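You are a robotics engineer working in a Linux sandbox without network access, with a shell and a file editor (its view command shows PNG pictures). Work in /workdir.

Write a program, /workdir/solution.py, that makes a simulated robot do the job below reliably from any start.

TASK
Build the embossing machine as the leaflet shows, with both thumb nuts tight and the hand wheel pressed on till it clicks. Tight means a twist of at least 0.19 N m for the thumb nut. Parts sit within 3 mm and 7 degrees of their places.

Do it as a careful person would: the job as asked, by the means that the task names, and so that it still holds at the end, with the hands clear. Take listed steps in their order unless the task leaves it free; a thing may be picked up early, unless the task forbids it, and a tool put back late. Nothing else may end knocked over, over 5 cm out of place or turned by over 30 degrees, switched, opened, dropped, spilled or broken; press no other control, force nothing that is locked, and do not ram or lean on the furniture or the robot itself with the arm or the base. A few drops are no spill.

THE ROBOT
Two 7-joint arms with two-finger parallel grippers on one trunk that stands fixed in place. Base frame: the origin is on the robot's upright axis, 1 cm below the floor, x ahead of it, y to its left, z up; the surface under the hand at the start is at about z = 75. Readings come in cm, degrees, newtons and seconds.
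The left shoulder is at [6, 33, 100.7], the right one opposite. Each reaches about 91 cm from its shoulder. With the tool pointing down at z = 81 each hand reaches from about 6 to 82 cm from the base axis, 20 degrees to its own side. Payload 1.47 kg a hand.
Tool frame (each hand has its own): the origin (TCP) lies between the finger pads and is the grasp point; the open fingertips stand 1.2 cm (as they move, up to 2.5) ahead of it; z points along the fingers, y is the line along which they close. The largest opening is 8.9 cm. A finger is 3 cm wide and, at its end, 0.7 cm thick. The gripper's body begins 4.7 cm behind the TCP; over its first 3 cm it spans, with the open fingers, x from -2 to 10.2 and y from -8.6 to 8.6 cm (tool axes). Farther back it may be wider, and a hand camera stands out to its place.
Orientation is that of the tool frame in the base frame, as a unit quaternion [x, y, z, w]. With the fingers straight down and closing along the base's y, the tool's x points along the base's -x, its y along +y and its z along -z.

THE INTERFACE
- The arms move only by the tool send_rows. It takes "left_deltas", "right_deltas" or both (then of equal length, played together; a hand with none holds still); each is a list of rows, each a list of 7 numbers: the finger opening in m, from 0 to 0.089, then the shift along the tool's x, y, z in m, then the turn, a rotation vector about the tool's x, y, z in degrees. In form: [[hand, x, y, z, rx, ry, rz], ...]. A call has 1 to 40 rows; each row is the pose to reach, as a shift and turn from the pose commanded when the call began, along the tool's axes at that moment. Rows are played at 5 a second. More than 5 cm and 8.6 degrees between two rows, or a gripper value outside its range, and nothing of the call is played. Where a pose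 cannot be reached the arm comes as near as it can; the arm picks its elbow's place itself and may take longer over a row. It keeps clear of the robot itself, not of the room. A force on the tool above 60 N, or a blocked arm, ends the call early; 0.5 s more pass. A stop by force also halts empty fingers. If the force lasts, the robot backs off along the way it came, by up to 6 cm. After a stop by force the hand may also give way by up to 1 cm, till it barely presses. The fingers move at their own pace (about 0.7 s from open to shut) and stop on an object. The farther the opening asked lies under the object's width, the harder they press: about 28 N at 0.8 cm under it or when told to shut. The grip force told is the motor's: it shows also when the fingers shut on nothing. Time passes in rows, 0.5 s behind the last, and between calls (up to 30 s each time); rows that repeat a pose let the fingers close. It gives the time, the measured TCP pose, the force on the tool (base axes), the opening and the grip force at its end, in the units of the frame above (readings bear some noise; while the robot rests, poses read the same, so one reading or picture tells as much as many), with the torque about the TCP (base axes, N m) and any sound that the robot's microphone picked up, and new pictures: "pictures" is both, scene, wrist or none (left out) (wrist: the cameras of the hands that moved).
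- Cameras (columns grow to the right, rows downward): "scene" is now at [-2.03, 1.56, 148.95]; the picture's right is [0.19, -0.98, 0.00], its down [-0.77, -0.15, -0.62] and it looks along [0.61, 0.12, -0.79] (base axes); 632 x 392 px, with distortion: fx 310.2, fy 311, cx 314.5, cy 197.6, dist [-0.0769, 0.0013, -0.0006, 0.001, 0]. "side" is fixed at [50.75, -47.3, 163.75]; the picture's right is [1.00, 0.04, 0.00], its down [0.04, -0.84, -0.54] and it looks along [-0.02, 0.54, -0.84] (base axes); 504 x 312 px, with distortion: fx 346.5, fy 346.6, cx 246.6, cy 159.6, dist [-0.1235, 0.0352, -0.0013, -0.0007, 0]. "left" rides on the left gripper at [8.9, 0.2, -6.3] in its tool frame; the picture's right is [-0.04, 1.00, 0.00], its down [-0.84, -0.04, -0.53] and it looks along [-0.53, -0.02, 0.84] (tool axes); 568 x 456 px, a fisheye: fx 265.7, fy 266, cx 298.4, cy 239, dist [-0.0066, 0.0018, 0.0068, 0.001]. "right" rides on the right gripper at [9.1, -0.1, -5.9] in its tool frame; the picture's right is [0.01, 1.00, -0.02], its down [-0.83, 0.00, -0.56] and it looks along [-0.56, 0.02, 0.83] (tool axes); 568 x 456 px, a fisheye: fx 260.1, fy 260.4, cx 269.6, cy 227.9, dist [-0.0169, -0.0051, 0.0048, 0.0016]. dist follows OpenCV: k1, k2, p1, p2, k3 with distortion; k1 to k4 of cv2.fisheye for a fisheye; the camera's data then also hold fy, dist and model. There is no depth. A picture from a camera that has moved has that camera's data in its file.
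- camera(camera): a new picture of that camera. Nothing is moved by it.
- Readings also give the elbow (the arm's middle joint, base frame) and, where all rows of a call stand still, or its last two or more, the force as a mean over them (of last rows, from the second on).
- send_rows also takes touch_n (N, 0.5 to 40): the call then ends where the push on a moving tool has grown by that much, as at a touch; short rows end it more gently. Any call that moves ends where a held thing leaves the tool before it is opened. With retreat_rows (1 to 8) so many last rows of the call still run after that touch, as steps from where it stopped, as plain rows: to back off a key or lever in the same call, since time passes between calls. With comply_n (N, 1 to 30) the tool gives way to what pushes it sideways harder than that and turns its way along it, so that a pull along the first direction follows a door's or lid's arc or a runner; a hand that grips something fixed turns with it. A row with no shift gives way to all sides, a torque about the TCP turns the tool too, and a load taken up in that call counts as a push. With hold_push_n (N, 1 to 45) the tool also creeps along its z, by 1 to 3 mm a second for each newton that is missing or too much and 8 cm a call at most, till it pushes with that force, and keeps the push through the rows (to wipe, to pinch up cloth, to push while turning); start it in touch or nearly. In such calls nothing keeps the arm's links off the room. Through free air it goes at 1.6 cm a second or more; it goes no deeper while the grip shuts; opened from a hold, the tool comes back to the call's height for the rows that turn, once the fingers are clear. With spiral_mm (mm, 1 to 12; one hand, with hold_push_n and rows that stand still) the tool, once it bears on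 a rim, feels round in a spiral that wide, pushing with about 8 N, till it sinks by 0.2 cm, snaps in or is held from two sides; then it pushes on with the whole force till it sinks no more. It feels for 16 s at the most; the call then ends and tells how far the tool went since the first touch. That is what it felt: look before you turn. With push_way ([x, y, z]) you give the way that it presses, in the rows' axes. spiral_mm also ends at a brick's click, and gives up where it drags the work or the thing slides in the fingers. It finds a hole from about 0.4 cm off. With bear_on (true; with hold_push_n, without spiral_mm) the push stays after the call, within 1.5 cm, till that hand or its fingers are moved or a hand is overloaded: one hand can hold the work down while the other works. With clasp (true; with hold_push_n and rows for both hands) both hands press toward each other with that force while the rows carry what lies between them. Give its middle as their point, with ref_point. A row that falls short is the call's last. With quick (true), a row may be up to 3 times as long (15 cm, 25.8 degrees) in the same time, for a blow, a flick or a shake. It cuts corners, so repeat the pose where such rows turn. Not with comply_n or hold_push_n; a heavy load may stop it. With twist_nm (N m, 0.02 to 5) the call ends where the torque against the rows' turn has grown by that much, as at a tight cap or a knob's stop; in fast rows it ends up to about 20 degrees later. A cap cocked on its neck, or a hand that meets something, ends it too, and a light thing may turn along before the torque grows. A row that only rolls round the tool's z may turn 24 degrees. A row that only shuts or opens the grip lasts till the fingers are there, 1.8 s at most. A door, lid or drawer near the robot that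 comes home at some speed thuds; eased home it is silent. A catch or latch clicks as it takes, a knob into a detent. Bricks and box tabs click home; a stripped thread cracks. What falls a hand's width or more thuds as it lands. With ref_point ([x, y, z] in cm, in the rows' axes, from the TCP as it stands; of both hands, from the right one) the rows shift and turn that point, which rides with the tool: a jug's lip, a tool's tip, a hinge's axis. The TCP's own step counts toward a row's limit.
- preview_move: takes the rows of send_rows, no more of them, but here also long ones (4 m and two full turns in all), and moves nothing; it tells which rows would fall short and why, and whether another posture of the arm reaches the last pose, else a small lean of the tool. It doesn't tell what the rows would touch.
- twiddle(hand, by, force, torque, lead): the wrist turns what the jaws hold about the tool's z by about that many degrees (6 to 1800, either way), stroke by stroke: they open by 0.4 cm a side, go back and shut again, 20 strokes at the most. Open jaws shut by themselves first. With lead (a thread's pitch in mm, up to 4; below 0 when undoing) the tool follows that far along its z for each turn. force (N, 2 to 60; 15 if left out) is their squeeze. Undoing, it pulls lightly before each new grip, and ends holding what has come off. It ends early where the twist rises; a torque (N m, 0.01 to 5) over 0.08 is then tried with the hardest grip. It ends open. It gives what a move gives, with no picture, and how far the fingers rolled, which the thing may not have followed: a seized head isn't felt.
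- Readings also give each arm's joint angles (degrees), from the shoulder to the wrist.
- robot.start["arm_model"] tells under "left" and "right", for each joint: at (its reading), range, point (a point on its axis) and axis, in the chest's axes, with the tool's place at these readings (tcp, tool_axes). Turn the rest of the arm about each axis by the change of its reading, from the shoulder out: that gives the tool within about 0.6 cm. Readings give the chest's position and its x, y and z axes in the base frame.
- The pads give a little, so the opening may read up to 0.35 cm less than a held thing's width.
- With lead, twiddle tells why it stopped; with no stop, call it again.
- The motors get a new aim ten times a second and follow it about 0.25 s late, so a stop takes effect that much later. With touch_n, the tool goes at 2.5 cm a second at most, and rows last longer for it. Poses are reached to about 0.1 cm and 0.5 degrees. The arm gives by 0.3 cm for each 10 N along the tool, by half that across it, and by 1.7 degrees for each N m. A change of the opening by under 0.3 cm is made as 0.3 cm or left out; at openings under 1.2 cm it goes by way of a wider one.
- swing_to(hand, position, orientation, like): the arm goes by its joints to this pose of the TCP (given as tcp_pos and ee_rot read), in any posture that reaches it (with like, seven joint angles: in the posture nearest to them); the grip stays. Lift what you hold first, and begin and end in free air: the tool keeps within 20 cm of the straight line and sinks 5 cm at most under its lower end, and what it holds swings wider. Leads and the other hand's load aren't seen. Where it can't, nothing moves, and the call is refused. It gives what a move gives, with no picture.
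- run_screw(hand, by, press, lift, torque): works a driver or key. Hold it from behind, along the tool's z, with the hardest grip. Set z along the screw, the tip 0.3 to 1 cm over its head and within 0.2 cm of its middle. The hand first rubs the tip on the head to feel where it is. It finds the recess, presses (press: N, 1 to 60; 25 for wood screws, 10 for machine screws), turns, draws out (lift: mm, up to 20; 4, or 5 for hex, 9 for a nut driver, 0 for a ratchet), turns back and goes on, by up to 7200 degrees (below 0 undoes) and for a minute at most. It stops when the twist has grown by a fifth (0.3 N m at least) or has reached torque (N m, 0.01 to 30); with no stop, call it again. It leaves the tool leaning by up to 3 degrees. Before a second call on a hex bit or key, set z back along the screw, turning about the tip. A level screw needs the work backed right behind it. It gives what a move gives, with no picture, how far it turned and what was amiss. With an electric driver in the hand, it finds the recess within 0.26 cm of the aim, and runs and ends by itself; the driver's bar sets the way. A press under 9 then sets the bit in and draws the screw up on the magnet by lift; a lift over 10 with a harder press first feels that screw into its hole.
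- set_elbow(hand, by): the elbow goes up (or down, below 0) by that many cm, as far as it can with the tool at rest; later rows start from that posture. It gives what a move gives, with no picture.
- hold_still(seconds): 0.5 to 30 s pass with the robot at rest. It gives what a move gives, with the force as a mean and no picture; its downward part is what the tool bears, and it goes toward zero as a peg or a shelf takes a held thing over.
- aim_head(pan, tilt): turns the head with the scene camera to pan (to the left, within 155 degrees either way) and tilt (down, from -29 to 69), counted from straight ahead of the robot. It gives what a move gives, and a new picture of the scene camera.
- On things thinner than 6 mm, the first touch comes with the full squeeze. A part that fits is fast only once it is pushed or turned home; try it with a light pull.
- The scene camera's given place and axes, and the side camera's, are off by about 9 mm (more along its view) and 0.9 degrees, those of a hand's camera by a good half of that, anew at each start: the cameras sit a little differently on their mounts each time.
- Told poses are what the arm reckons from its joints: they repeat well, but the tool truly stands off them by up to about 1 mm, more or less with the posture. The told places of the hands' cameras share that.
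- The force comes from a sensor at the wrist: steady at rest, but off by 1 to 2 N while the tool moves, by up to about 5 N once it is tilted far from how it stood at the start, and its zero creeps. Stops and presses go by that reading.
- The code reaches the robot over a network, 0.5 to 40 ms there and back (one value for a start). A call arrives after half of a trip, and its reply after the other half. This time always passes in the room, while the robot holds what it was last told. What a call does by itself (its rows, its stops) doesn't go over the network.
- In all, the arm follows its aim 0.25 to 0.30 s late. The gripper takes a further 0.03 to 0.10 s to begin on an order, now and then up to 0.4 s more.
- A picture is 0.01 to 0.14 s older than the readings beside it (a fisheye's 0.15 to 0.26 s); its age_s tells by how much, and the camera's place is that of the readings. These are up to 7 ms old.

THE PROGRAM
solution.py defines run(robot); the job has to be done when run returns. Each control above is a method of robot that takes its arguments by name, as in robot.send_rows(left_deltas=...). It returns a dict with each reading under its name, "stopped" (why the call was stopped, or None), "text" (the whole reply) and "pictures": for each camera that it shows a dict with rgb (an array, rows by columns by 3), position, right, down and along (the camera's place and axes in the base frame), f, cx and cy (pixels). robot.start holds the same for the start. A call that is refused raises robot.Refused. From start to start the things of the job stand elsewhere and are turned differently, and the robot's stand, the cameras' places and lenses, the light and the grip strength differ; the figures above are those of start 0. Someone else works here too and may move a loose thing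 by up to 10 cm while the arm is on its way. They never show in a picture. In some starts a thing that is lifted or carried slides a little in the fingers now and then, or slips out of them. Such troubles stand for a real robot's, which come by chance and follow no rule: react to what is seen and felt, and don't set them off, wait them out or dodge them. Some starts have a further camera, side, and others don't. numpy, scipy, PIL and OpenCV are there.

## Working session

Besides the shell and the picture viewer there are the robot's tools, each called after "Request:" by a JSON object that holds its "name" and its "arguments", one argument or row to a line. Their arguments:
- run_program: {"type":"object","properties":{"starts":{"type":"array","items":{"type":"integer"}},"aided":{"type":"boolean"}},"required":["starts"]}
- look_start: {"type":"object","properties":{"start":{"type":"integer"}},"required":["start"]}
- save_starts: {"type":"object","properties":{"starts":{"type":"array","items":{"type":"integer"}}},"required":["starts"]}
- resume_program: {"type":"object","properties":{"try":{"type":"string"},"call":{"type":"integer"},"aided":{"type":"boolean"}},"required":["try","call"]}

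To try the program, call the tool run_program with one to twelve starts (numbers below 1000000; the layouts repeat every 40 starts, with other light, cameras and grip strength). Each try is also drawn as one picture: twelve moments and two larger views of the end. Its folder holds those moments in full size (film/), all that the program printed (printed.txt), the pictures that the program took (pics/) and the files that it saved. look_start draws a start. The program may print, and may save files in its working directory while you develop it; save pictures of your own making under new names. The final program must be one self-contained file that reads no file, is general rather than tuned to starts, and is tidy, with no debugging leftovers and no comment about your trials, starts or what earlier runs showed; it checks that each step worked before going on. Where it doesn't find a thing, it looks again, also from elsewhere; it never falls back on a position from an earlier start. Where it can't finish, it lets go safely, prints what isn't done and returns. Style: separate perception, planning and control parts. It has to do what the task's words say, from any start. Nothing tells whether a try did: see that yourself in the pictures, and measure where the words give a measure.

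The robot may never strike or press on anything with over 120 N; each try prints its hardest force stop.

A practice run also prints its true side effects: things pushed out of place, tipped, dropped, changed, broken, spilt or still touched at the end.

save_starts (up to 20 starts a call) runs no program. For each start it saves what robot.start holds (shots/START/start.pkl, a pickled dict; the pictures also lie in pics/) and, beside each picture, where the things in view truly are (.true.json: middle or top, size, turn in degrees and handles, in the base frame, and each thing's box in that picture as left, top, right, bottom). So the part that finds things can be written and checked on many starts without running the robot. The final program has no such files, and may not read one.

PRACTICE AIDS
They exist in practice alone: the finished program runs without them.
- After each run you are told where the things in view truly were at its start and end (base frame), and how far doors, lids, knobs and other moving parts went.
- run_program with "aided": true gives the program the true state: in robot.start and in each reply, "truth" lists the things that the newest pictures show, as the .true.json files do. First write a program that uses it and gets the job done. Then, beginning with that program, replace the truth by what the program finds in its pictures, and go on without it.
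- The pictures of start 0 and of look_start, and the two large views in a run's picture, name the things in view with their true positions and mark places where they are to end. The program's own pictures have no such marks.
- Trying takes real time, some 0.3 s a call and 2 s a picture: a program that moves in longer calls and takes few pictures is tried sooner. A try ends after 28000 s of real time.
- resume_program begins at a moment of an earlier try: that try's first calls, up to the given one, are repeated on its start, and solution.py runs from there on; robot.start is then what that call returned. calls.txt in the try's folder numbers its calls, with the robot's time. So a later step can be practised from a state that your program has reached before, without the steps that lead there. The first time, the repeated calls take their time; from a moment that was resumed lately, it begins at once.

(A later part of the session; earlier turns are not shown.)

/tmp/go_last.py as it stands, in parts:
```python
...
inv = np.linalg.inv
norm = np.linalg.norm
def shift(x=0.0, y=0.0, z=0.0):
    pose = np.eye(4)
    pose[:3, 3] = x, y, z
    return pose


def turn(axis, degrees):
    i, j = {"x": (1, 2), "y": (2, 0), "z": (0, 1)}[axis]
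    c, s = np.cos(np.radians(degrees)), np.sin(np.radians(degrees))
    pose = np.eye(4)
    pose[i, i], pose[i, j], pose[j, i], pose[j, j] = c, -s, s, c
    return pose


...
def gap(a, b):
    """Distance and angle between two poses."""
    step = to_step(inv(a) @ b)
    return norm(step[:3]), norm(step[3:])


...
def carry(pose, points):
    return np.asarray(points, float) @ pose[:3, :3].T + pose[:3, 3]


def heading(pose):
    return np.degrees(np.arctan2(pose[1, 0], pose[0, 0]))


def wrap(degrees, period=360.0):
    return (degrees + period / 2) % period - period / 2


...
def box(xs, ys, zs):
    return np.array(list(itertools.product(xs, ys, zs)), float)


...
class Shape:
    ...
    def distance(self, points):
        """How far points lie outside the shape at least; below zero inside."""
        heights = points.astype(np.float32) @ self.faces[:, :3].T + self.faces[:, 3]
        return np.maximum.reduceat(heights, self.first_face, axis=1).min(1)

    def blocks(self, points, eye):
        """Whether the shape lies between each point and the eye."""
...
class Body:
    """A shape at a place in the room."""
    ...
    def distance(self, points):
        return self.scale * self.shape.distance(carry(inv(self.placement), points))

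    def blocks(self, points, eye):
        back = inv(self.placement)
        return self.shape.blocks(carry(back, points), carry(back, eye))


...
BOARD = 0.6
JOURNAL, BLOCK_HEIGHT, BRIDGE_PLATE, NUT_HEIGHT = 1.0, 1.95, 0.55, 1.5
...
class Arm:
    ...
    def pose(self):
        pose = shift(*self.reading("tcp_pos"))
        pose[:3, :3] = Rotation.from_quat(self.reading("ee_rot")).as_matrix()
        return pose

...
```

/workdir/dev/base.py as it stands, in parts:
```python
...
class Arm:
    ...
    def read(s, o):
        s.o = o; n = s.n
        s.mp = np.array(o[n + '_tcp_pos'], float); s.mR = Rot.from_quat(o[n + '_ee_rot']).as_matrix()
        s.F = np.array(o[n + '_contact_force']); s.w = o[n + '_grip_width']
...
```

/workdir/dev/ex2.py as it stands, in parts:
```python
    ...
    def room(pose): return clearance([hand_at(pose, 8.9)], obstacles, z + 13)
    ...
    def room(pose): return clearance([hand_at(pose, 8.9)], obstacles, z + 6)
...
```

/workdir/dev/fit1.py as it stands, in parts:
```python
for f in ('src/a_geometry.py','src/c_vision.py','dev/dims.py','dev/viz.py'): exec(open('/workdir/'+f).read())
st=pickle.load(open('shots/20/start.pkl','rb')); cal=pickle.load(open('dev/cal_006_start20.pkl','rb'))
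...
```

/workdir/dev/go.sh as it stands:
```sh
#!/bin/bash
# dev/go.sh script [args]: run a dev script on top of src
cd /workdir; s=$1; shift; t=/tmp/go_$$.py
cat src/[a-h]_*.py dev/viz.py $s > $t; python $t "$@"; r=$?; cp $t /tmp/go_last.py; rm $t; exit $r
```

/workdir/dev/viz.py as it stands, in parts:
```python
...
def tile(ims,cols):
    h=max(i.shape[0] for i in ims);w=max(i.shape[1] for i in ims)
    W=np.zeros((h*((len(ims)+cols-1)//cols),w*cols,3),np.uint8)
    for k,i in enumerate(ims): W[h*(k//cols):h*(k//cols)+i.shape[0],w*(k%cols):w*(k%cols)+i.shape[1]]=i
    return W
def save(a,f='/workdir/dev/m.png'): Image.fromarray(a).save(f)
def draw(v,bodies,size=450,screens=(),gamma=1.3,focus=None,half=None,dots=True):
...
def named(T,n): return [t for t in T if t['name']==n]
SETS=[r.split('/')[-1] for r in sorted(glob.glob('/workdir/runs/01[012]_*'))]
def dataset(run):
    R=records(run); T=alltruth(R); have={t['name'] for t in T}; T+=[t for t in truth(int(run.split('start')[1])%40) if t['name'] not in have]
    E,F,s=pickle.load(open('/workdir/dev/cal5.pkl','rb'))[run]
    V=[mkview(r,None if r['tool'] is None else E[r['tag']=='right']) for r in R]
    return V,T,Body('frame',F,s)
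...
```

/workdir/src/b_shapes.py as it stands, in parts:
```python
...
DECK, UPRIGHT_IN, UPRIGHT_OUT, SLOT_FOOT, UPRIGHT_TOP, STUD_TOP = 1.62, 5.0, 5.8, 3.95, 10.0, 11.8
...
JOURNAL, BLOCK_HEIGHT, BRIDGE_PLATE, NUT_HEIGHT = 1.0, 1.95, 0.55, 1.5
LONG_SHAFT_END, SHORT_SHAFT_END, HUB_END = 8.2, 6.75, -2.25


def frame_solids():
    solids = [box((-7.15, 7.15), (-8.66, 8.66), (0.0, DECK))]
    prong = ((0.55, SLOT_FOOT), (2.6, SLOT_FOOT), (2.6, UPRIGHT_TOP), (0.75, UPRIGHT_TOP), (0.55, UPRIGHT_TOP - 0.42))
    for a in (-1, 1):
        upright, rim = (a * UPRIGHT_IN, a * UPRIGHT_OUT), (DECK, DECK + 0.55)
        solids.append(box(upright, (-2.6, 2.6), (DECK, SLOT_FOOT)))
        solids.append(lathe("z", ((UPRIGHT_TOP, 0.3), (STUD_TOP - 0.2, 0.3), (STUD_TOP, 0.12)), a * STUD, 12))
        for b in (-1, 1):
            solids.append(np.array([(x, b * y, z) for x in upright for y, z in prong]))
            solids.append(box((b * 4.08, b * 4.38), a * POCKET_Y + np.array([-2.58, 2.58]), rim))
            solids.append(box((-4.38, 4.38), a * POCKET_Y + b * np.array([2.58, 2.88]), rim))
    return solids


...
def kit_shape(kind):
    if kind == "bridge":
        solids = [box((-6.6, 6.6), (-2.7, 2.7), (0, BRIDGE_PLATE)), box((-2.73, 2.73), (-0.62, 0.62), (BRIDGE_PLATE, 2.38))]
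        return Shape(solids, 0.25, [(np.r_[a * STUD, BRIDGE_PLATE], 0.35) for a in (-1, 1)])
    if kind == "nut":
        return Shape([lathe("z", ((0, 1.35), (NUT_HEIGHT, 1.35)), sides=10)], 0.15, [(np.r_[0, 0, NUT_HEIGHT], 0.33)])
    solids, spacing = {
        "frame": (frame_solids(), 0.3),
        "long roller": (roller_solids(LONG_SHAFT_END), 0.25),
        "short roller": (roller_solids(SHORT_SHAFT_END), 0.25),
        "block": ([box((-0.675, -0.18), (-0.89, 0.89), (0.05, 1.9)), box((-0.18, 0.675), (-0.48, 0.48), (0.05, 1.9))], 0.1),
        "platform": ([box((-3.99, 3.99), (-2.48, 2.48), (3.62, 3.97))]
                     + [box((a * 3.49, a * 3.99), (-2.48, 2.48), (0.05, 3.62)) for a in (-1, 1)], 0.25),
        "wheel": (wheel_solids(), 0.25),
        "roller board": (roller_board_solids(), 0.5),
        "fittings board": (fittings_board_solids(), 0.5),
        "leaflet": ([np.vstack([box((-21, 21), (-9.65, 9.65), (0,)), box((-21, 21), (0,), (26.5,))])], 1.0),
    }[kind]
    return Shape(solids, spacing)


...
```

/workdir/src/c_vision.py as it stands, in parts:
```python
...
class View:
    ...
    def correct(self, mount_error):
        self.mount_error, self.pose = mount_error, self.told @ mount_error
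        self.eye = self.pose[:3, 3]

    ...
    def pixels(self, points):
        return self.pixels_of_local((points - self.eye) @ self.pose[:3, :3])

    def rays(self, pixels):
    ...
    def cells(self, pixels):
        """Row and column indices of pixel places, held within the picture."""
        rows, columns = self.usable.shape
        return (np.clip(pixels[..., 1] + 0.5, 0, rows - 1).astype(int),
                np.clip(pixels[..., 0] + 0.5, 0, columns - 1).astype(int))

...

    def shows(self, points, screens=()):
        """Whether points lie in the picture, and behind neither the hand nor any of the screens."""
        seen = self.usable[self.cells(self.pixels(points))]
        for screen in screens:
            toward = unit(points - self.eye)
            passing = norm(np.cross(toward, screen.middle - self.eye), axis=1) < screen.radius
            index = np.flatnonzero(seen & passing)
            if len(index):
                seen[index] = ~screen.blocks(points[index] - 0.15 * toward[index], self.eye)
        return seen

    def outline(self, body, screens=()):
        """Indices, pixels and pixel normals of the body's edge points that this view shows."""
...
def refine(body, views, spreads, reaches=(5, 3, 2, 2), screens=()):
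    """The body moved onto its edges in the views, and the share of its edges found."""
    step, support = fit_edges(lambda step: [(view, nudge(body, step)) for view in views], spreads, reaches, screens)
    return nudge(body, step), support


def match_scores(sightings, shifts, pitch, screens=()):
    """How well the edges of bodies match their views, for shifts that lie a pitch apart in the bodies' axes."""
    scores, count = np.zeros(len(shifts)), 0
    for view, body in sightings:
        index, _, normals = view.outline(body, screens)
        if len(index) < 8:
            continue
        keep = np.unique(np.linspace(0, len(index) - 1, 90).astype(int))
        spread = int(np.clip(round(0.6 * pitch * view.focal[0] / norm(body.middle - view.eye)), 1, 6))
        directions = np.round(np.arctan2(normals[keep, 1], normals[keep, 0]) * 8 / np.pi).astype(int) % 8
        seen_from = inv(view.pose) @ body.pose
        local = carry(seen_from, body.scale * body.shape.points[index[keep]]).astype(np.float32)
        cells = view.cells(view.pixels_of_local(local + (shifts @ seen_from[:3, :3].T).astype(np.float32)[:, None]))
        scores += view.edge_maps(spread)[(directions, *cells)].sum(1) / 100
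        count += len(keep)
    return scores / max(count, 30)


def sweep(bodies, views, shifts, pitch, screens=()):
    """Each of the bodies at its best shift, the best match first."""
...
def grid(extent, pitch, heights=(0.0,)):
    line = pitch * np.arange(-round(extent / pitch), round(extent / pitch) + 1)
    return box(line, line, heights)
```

View /workdir/dev/m.png

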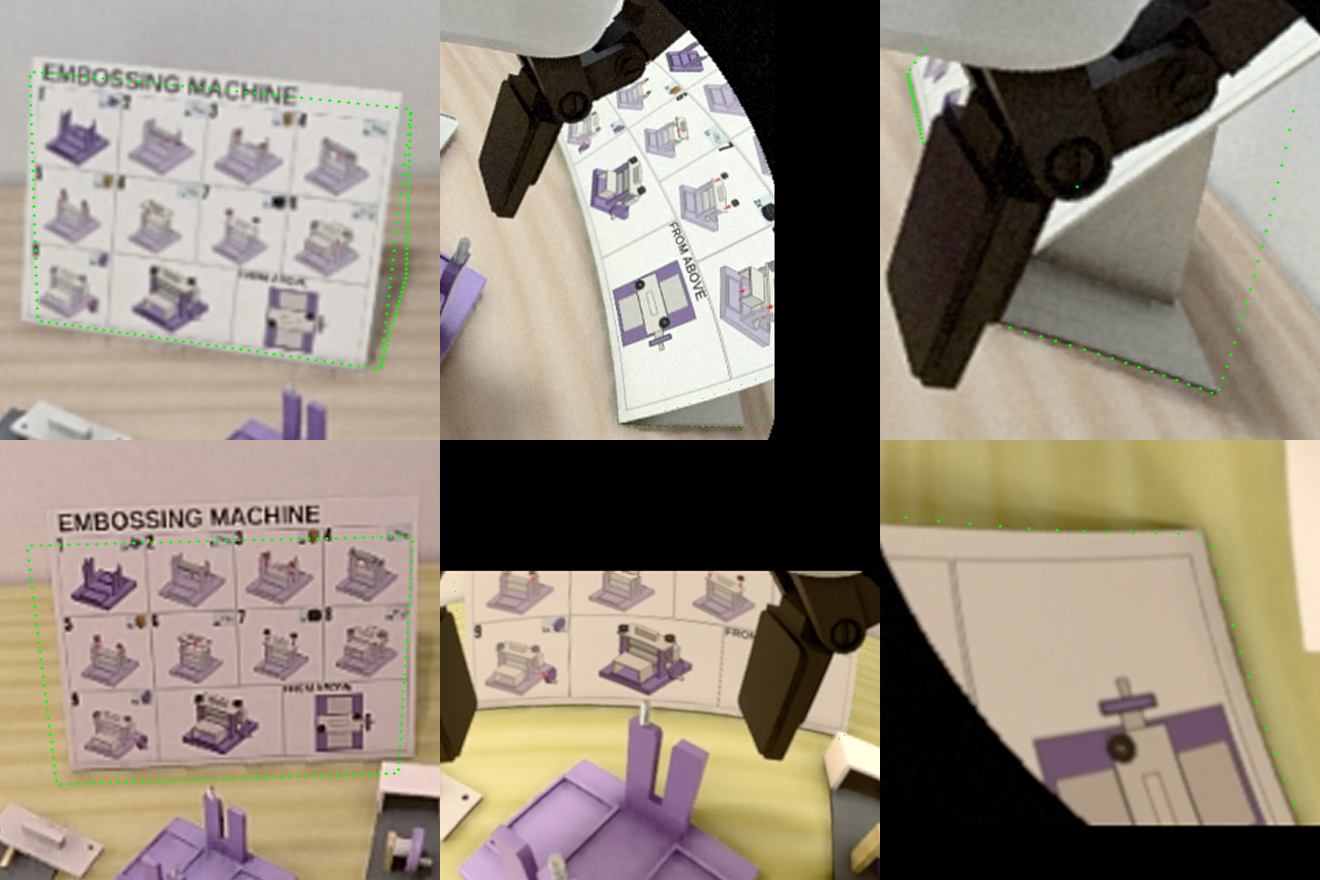

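```bash
cd /workdir && python - <<'EOF'
s=open('src/b_shapes.py').read()
s=s.replace('''        "leaflet": ([np.vstack([box((-21, 21), (-9.65, 9.65), (0,)), box((-21, 21), (0,), (26.5,))])], 1.0),
''','''        "leaflet": ([np.vstack([box((-21, 21), (-9.65, -9.0), (0,)), box((-21, 21), (8.9, 9.5), (26.4,))])], 1.0),
''')
open('src/b_shapes.py','w').write(s)
s=open('src/c_vision.py').read()
s=s.replace('''    def shows(self, points, screens=()):
        """Whether points lie in the picture, and behind neither the hand nor any of the screens."""''','''    def tint(self, points, colour):
        """How strongly the picture has that colour at the points, on a logarithmic scale."""
        red, green, blue = np.log(self.smooth[self.cells(self.pixels(points))] + 10).T
        return {"purple": 3 * (0.65 * blue + 0.35 * red - green), "brass": (red + green) / 2 - blue,
                "white": np.minimum(blue, 3 * green - 2 * blue), "dark": -np.maximum(red, blue)}[colour]

    def shows(self, points, screens=()):
        """Whether points lie in the picture, and behind none of the screens."""''')
open('src/c_vision.py','w').write(s)
EOF
cat >> src/d_finding.py <<'EOF'
def colour_spots(views, colour, size, centre, extent, count):
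    """The places on the level of the centre where a patch of that colour and size stands out most."""
    pitch = size / 5
    places = centre + grid(extent, pitch)
    side = round(np.sqrt(len(places)))
    total, seen_by = np.zeros((side, side)), np.zeros((side, side))
    for view in views:
        shown = view.shows(places, [view.hand] if view.hand else []).reshape(side, side).astype(float)
        tint = view.tint(places, colour).reshape(side, side)
        tint = shown * (tint - (np.median(tint[shown > 0]) if shown.any() else 0))
        inner, outer = (ndimage.gaussian_filter(tint, sigma) / (ndimage.gaussian_filter(shown, sigma) + 1e-3)
                        for sigma in (1.3, 4.0))
        total += shown * (inner - 0.6 * outer)
        seen_by += shown
    value = total / (seen_by + 0.3)
    peaks = np.flatnonzero((value == ndimage.maximum_filter(value, 7)) & (value > 0.05))
    return places[peaks[np.argsort(-value.ravel()[peaks])[:count]]]


def spun(kind, place, scale, yaws, rest=np.eye(4)):
    return [Body(kind, shift(*place) @ turn("z", yaw) @ rest, scale) for yaw in yaws]


def best_fit(bodies, views, spreads, reaches=(5, 3, 2, 2), screens=()):
    """The best of some guesses after each was moved onto its edges, and the share of its edges found."""
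    return max((refine(body, views, spreads, reaches, screens) for body in bodies), key=lambda fit: fit[1])


LEVEL = [2, 2, 0, 0, 0, 10]


def find_frame_roughly(view, level):
    """The frame as the scene camera shows it: the largest purple patch."""
    spots = colour_spots([view], "purple", 14, np.array([65, 0, level + DECK]), 45, 1)
    if len(spots) == 0:
        return None
    guesses = sweep(spun("frame", spots[0] - (0, 0, DECK), 1.0, range(-180, 0, 10)), [view], grid(5, 0.5), 0.7)
    return best_fit(guesses[:3], [view], LEVEL)[0]


def find_boards(view, frame):
    """The two dark boards on which the kit is laid out."""
    fits = {"roller board": [], "fittings board": []}
    for spot in colour_spots([view], "dark", 16, frame.pose[:3, 3], 42, 6):
        for kind, found in fits.items():
            guesses = sweep(spun(kind, spot, frame.scale, range(-180, 0, 6)), [view], grid(7, 0.5), 0.7, [frame])
            found.append(best_fit(guesses[:3], [view], LEVEL, screens=[frame]))
    pairs = [(a[1] + b[1], [a[0], b[0]]) for a, b in itertools.product(*fits.values()) if gap(a[0].pose, b[0].pose)[0] > 17]
    return max(pairs, key=lambda pair: pair[0])[1] if pairs else None


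def find_leaflet(view, frame):
    """The leaflet, which stands behind the kit."""
    guesses = sweep(spun("leaflet", frame.pose[:3, 3] + (30, 0, 0), 1.0, range(-135, -44, 4)), [view], grid(24, 1.0), 1.4)
    return best_fit(guesses[:5], [view], LEVEL, screens=[frame])


def find_table_edge(view, things):
    """A point on the table's front edge, and the direction into the table."""
    corners = np.vstack([carry(thing.placement, thing.shape.solids[0]) for thing in things])
    middle, best = np.r_[corners[:, :2].mean(0), corners[:, 2].min()], (0, None, None)
    for yaw in range(-16, 17):
        inward, along = turn("z", yaw)[:3, :2].T
        depths = ((corners - middle) @ inward).min() + np.arange(1.0, -22, -0.25)
        points = middle + depths[:, None, None] * inward + np.arange(-40, 40, 2.0)[:, None] * along
        colours = np.log(np.maximum(view.colours(view.pixels(points)), 0) + 10)
        steps = np.percentile(norm(colours[4:] - colours[:-4], axis=2), 35, axis=1)
        first = np.argmax(steps > 0.5 * steps.max())
        first += steps[first:first + 5].argmax()
        if steps[first] > best[0]:
            best = steps[first], middle + depths[first + 2] * inward, inward
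    return best[1:]


EOF
cat > dev/t5.py <<'EOF'
ims=[]
for run in SETS:
    V,T,F=dataset(run); v=V[2]; t0=time.time()
    f=find_frame_roughly(v,74.5); e0=(f.pose[:2,3]-F.pose[:2,3]).round(1), round(wrap(heading(f.pose)-heading(F.pose),180))
    f,_=best_fit(sweep([F],[v],grid(4,.4),.5),[v],[2,2,0,0,0,1]); v.correct(inv(v.told)@shift(*(F.middle-f.middle))@v.told)
    B=find_boards(v,F); l,sup=find_leaflet(v,F); p,n=find_table_edge(v,B+[F]); o=[]
    for b,nm in zip(B+[l],('roller board','fittings board','embosser leaflet')):
        t=named(T,nm)[0]; o.append(np.r_[b.pose[:2,3]-t['centre'][:2],wrap(heading(b.pose)-t['yaw'])].round(1))
    print(run[9:],*e0,*o,round(sup,2),p.round(1)[:2],round(np.degrees(n[1])),round(time.time()-t0,1))
    im=draw(v,B+[l,F],380,focus=F.pose[:3,3]+[5,0,0],half=150,gamma=1)
    c=v.pixels(F.pose[:3,3]+[5,0,0])
    for q in (v.pixels(p+np.arange(-40,41,5)[:,None]*np.array([-n[1],n[0],0]))-c)*380/300+190: cv2.circle(im,tuple(q.round().astype(int).tolist()),1,(255,0,0),-1)
    ims.append(im[30:320])
save(tile(ims,5))
EOF
dev/go.sh dev/t5.py
```

```text
1 [-1.4  0. ] 1 [-0.7  0.4  1.1] [ 0.3 -0.3  0.7] [-2.1  0.1  1.7] 0.83 [52.7  8.4] 8 2.2
15 [-0.5  1.6] 0 [-0.5 -0.1  1.2] [-0.   0.4 -0. ] [-3.8  2.2  0.8] 0.67 [ 51.5 -18.5] -13 2.4
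0 [ 47.6 -64. ] 41 [-0.3  0.  -0.1] [-0.2 -0.2 -0.3] [-3.9 -1.3  1.3] 0.73 [33.3 12.4] 6 2.3
10 [ 0.7 -0.2] 1 [-0.4 -0.3  0.7] [0.2 0.  1.1] [-3.2 -1.5  0.2] 0.69 [53.9  4.5] 14 2.2
11 [ 1.4 -1.7] 1 [ 37.7 -49.3  99.1] [  0.1  -1.3 -89.6] [-2.4  0.3  3.6] 0.73 [ 54.2 -14.9] 0 2.2
12 [1.3 0.8] 1 [ 12.4 -21.   72.4] [-13.9  52.6  -6.4] [-0.4 -0.8 -3.2] 0.69 [41.6 15.3] 12 2.3
13 [ 1.1 -1.1] -1 [-0.8  0.4  0.4] [-0.4 -0.4  0.3] [-0.9  0.2  0.6] 0.8 [ 43.1 -11.2] -8 2.2
14 [0.1 2. ] 0 [-0.5  0.   1. ] [ 0.2 -0.2  1. ] [-3.5 -0.   0.3] 0.74 [44.  18.3] 14 2.2
17 [-0.2 -0.8] 1 [ 28.8 -72.9  86.3] [-0.2 -0.2 -0.7] [-3.3  1.1  0.3] 0.68 [ 44.1 -25.5] -14 1.9
2 [1.7 0.5] 1 [-0.7  0.3  1.3] [ 0.1 -0.3  0.5] [-2.3  1.   3.5] 0.84 [ 36.5 -11.4] -11 2.3
3 [-1.5 -0.2] 1 [-0.   0.3 -0.5] [-0.7 -0.  -0.8] [-4.3 -0.8  0.9] 0.67 [46.7  5.1] 1 2.3
4 [-0.9 -0.7] -1 [-0.  -0.3 -0.7] [-0.3 -0.1 -0.1] [-3.9  1.3  1.1] 0.68 [37.8  5. ] -6 2.3
5 [ 1.4 -1.3] 1 [-0.3  0.1  0.7] [ 0.1 -0.7 -1.5] [-3.  -1.  -0.6] 0.67 [37.  12.6] 15 2.3
7 [-3.4 -0.4] -2 [ 0.1 -0.1 -0.8] [-0.4  0.1 -0.9] [-4.1  0.4 -1.3] 0.73 [38.6 11.6] 1 2.3
```

View /workdir/dev/m.png

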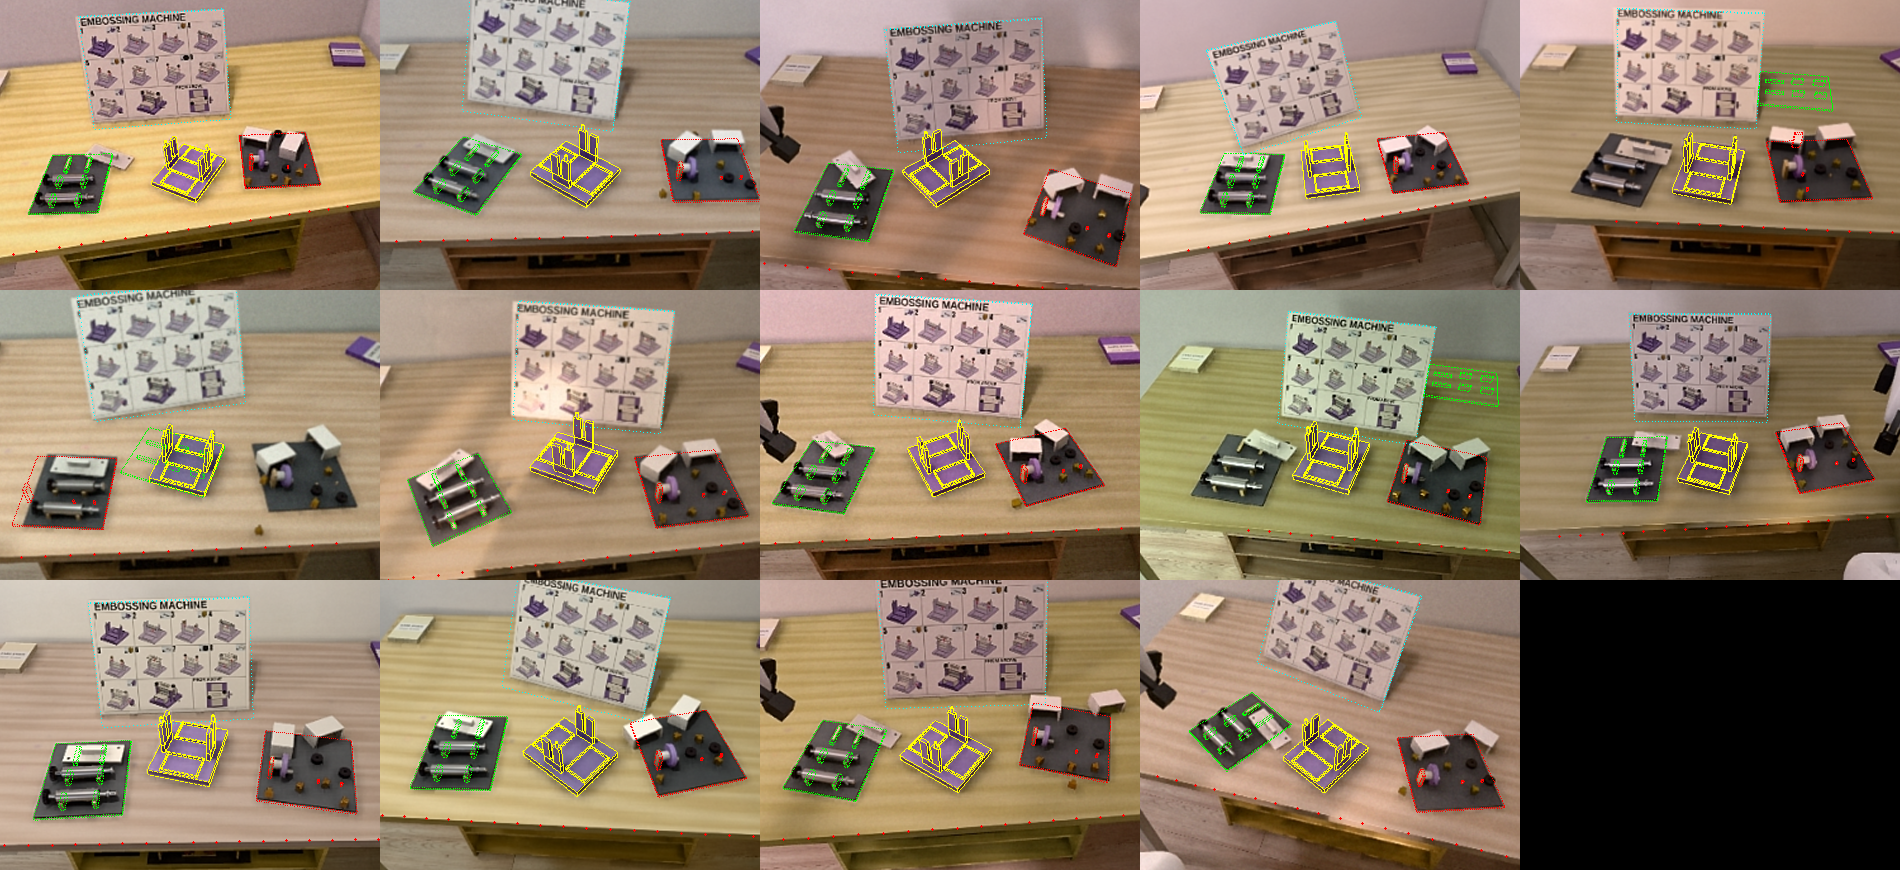

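```bash
cd /workdir && python - <<'EOF'
s=open('src/b_shapes.py').read()
s=s.replace("box((-21, 21), (8.9, 9.5), (26.4,))","box((-21, 21), (3.6, 4.2), (26.4,))")
s=s.replace('''

def frame_solids():''','''
COLOURS = {"frame": "purple", "wheel": "purple", "block": "brass", "nut": "dark", "roller board": "dark",
           "fittings board": "dark", "bridge": "white", "platform": "white"}


def frame_solids():''',1).replace("HUB_END = 8.2, 6.75, -2.25\n\nCOLOURS","HUB_END = 8.2, 6.75, -2.25\nCOLOURS")
open('src/b_shapes.py','w').write(s)
s=open('src/c_vision.py').read()
s=s.replace('''    def tint(self, points, colour):
        """How strongly the picture has that colour at the points, on a logarithmic scale."""
        red, green, blue = np.log(self.smooth[self.cells(self.pixels(points))] + 10).T''','''    def tint(self, pixels, colour):
        """How strongly the pixels have that colour, on a logarithmic scale."""
        red, green, blue = np.log(self.smooth[self.cells(pixels)] + 10).T''')
s=s.replace('''def match_scores(''','''def contrast(body, views, screens=()):
    """How clearly, up to 1, the body's colour ends at its outline."""
    if body.kind not in COLOURS:
        return 1.0
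    steps = []
    for view in views:
        _, pixels, normals = view.outline(body, screens)
        if len(pixels):
            sides = [pixels + 2.2 * normals, pixels - 2.2 * normals]
            hits = [body.blocks(view.eye + 300 * view.rays(side), view.eye).astype(int) for side in sides]
            step = (hits[0] - hits[1]) * np.subtract(*(view.tint(side, COLOURS[body.kind]) for side in sides))
            steps += np.clip(step[hits[0] != hits[1]] / 0.25, -1, 1).tolist()
    return max(sum(steps), 0.0) / max(len(steps), 15)


def match_scores(''')
open('src/c_vision.py','w').write(s)
s=open('src/d_finding.py').read()
s=s.replace("view.tint(places, colour)","view.tint(view.pixels(places), colour)")
s=s.replace('''    """The best of some guesses after each was moved onto its edges, and the share of its edges found."""
    return max((refine(body, views, spreads, reaches, screens) for body in bodies), key=lambda fit: fit[1])''','''    """The best of some guesses after each was moved onto its edges, and how well it matches (up to 1)."""
    fits = [refine(body, views, spreads, reaches, screens) for body in bodies]
    return max(((body, support * np.sqrt(contrast(body, views, screens))) for body, support in fits),
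               key=lambda fit: fit[1], default=(None, 0.0))''')
old=s[s.index('def find_frame_roughly'):s.index('def find_boards')]
s=s.replace(old,'''def find_frame_roughly(view, level):
    """The frame as the scene camera shows it, and how well it matches."""
    guesses = []
    for spot in colour_spots([view], "purple", 14, np.array([65, 0, level + DECK]), 45, 3):
        guesses += sweep(spun("frame", spot - (0, 0, DECK), 1.0, range(-180, 0, 10)), [view], grid(5, 0.5), 0.7)[:3]
    return best_fit(guesses, [view], LEVEL)


''')
open('src/d_finding.py','w').write(s)
s=open('dev/t5.py').read()
s=s.replace("f=find_frame_roughly(v,74.5); e0=","f,m=find_frame_roughly(v,74.5); e0=round(m,2),").replace("round(sup,2),","round(sup,2),[round(float(best_fit([b],[v],LEVEL,screens=[F])[1]),2) for b in B],")
open('dev/t5.py','w').write(s)
EOF
dev/go.sh dev/t5.py
```

```text
1 0.61 [-1.4  0. ] 1 [-0.7  0.4  1.1] [ 0.3 -0.3  0.7] [1.8 0.4 2.9] 0.77 [0.58, 0.71] [52.7  8.4] 8 2.7
15 0.57 [-0.5  1.6] 0 [-0.5 -0.1  1.2] [-0.   0.4 -0. ] [ 0.6  0.  -0.4] 0.84 [0.59, 0.64] [ 51.5 -18.5] -13 2.7
0 0.68 [3.3 0.5] 0 [-0.3  0.  -0.1] [-0.2 -0.2 -0.3] [ 0.6  0.3 -0.3] 0.77 [0.6, 0.56] [33.3 12.4] 6 2.7
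10 0.54 [ 0.7 -0.2] 1 [-0.4 -0.3  0.7] [0.2 0.  1.1] [0.5 0.5 0.6] 0.79 [0.54, 0.53] [53.9  4.5] 14 2.7
11 0.56 [ 1.4 -1.7] 1 [-1.4  0.3  1.2] [  0.   -1.4 -89.7] [-2.2  0.5  3.7] 0.83 [0.45, 0.62] [54.4  1.6] 0 2.8
12 0.62 [1.3 0.8] 1 [-0.9  0.2  0.3] [-0.5 -0.5  0. ] [-1.4 -0.1 -1. ] 0.72 [0.46, 0.48] [43.9  5.1] 12 2.8
13 0.62 [ 1.1 -1.1] -1 [-0.8  0.4  0.4] [-0.4 -0.4  0.3] [-1.6  0.7  1. ] 0.73 [0.55, 0.58] [ 43.1 -11.2] -8 2.7
14 0.7 [0.1 2. ] 0 [-0.5  0.   1. ] [ 0.2 -0.2  1. ] [0.6 0.2 0.3] 0.82 [0.58, 0.72] [44.  18.3] 14 2.6
17 0.56 [-0.2 -0.8] 1 [-2.4  0.5  0.1] [-0.2 -0.2 -0.7] [ 0.3 -0.3  0.3] 0.82 [0.41, 0.64] [47.3 -4.5] -14 2.4
2 0.75 [1.7 0.5] 1 [-0.7  0.3  1.3] [ 0.1 -0.3  0.6] [ 1.7 -0.4  3.6] 0.71 [0.59, 0.65] [ 36.5 -11.4] -11 2.8
3 0.53 [-0.6 -0.2] -1 [-0.   0.3 -0.5] [-0.7 -0.  -0.8] [ 0.5 -0.1 -1. ] 0.81 [0.65, 0.69] [46.7  5.1] 1 2.8
4 0.77 [-0.9 -0.7] -1 [-0.  -0.3 -0.7] [-0.3 -0.1 -0.1] [-0.1 -0.4 -1.5] 0.72 [0.56, 0.66] [37.8  5. ] -6 2.8
5 0.65 [ 1.4 -1.3] 1 [-0.3  0.1  0.7] [ 0.1 -0.7 -1.5] [-1.8 -0.6  1.8] 0.78 [0.57, 0.64] [37.  12.6] 15 2.7
7 0.55 [-3.4 -0.4] -2 [ 0.1 -0.1 -0.8] [-0.4  0.1 -0.9] [ 0.1 -0.4 -1. ] 0.83 [0.6, 0.75] [38.6 11.6] 1 2.7
```

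```bash
cd /workdir && cat >> src/d_finding.py <<'EOF'
def refit_board(board, views, screens):
    guesses = spun(board.kind, board.pose[:3, 3], board.scale, heading(board.pose) + np.arange(0, 360, 90))
    return best_fit(sweep(guesses, views, grid(3, 0.3), 0.5, screens), views, LEVEL, (8, 5, 3, 2), screens)[0]


# How parts are looked for: the size of the colour patch, its height, the step and period of the yaw, and the
# heights of the part's origin over the table.
SEARCHES = {
    "platform": (5.5, 4.0, 9, 180, (0, BOARD)),
    "bridge": (7.0, 2.0, 6, 180, (0, 0.7, 1.4, 2.1)),
    "wheel": (4.0, 4.5, 12, 360, (2.6, 3.2, 3.85)),
    "long roller": (8.0, 2.7, 6, 360, (1.5, 2.1, 2.7)),
    "short roller": (8.0, 2.7, 6, 360, (1.5, 2.1, 2.7)),
    "nut": (2.7, 1.6, 12, 36, (0, BOARD)),
    "block": (1.7, 1.7, 20, 360, (0, BOARD)),
}
TIPPED = {
    "block": [shift(z=0.675) @ turn("y", -90) @ shift(z=-BLOCK_HEIGHT / 2)],
}
LOOSE = [0.5, 0.5, 0.1, 1.5, 1.5, 8]


def fit_near(kind, place, extent, views, table, scale, screens):
    """The best match of a part of that kind that lies within the extent of the place, and how good it is."""
    size, _, step, period, heights = SEARCHES[kind]
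    pitch, guesses = 0.08 + size / 22, []
    for rest in [np.eye(4)] + TIPPED.get(kind, []):
        rest = shift(*(scale - 1) * rest[:3, 3]) @ rest
        bodies = spun(kind, (*place[:2], table), scale, range(0, period, step), rest)
        guesses += sweep(bodies, views, grid(extent, pitch, scale * np.array(heights)), 1.3 * pitch, screens)[:4]
    return best_fit(guesses, views, LOOSE, (6, 4, 3, 2, 2) if size > 3 else (3, 2, 2), screens)


def find_parts(kind, count, views, centre, extent, scale, others):
    """Up to so many parts of a kind around a place on the table, apart from the others, the best match first."""
    size, height = SEARCHES[kind][:2]
    if kind in COLOURS:
        spots = colour_spots(views, COLOURS[kind], size, centre + (0, 0, height), extent, 2 * count + 3)
        fits = [fit_near(kind, spot, 0.5 * size, views, centre[2], scale, others) for spot in spots]
    else:
        fits = [fit_near(kind, centre, extent, views, centre[2], scale, others)]
    found = []
    for body, merit in sorted(fits, key=lambda fit: -fit[1]):
        body.merit = merit
        if not any(overlap(body, other) for other in found + others):
            found.append(body)
    return found


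def overlap(a, b):
    """Whether two bodies claim the same room."""
    return a.kind == b.kind and norm(a.middle - b.middle) < 0.7 * a.radius or (b.distance(a.probes) < -0.1).mean() > 0.2


EOF
cat > dev/t6.py <<'EOF'
NM={'platform':'feed platform','bridge':'top bridge','wheel':'hand wheel','nut':'thumb nut','block':'bearing block'}
ims=[]
for run in [r for r in SETS if len(sys.argv)<2 or r[9:] in sys.argv[1:]]:
    V,T,F=dataset(run); z=F.pose[2,3]; print(run[9:],end=' ')
    for bk,vs,kinds in (('roller board',V[6:9],(('bridge',1),('long roller',1),('short roller',1))),('fittings board',V[12:15],(('platform',2),('wheel',1),('block',4),('nut',2)))):
        t=named(T,bk)[0]; B=refit_board(Body(bk,shift(t['centre'][0]+1,t['centre'][1]-.7,z)@turn('z',t['yaw']+91),F.scale),vs,[F]); oth=[F]
        if abs(wrap(heading(B.pose)-t['yaw']))>2: print('BOARD',heading(B.pose)-t['yaw'],end=' ')
        for k,n in kinds:
            t0=time.time(); fs=find_parts(k,n,vs,B.pose[:3,3],9 if 'roller' in k else 20,F.scale,oth); s=''
            for b in fs[:n+1]:
                d=min(norm(b.middle-t['centre']) for t in named(T,NM.get(k,k))); s+=f' {b.merit:.2f}'+(f'/{d:.1f}' if d<1 else 'x')
            print(f'|{k[:3]}{s} {time.time()-t0:.0f}s',end='',flush=True); oth+=fs[:n]
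        ims.append(draw(vs[1],oth[1:]+[B],470,focus=B.pose[:3,3],half=170))
    print()
save(tile(ims[:12],4))
EOF
time dev/go.sh dev/t6.py 1 15 0 12 14 5
```

```text
1 |bri 0.76/0.4 0.20x 3s|lon 0.53/0.6 4s|sho 0.55/0.3 4s|pla 0.76/0.3 0.62/0.3 0.17x 2s|whe 0.67/0.2 0.15x 2s|blo 0.66/0.3 0.64/0.3 0.59/0.3 0.58/0.3 0.28x 3s|nut 0.55/0.3 0.40/0.4 0.28x 1s
15 |bri 0.78/0.1 0.22x 3s|lon 0.42x 4s|sho 0.46/0.2 4s|pla 0.78/0.1 0.77/0.1 0.15x 2s|whe 0.65/0.0 0.17x 2s|blo 0.69/0.2 0.68/0.1 0.61/0.1 0.54/0.1 0.23x 3s|nut 0.66/0.1 0.47/0.1 0.39x 0s
0 |bri 0.77/0.2 0.19x 3s|lon 0.49x 4s|sho 0.51/0.2 4s|pla 0.80/0.2 0.74/0.1 0.20x 2s|whe 0.77/0.2 0.12x 2s|blo 0.65/0.2 0.64/0.2 0.64/0.2 0.60/0.1 0.40x 3s|nut 0.65/0.2 0.35/0.1 0.29x 0s
12 |bri 0.17x 0.16x 3s|lon 0.52/0.1 4s|sho 0.52/0.1 3s|pla 0.75/0.1 0.61/0.1 0.11x 2s|whe 0.46/0.1 0.17x 2s|blo 0.61/0.1 0.53/0.1 0.51/0.2 0.37/0.1 0.17x 3s|nut 0.46/0.1 0.31x 0.14x 0s
14 |bri 0.51/0.3 0.16x 3s|lon 0.48/0.3 4s|sho 4s|pla 0.82/0.1 0.78/0.1 0.24x 2s|whe 0.60/0.1 0.19x 2s|blo 0.68/0.1 0.67/0.0 0.64/0.1 0.42/0.3 0.25x 3s|nut 0.33x 0.29/0.1 0.21x 0s
5 |bri 0.79/0.3 0.09x 3s|lon 0.51x 4s|sho 0.56/0.3 4s|pla 0.59/0.1 0.57/0.2 0.14x 2s|whe 0.54/0.2 0.18x 3s|blo 0.55/0.0 0.51/0.2 0.50/0.7 0.49/0.6 0.29x 3s|nut 0.54/0.2 0.48/0.1 0.19x 1s
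real	1m57.115s
user	1m58.564s
sys	0m0.494s
```

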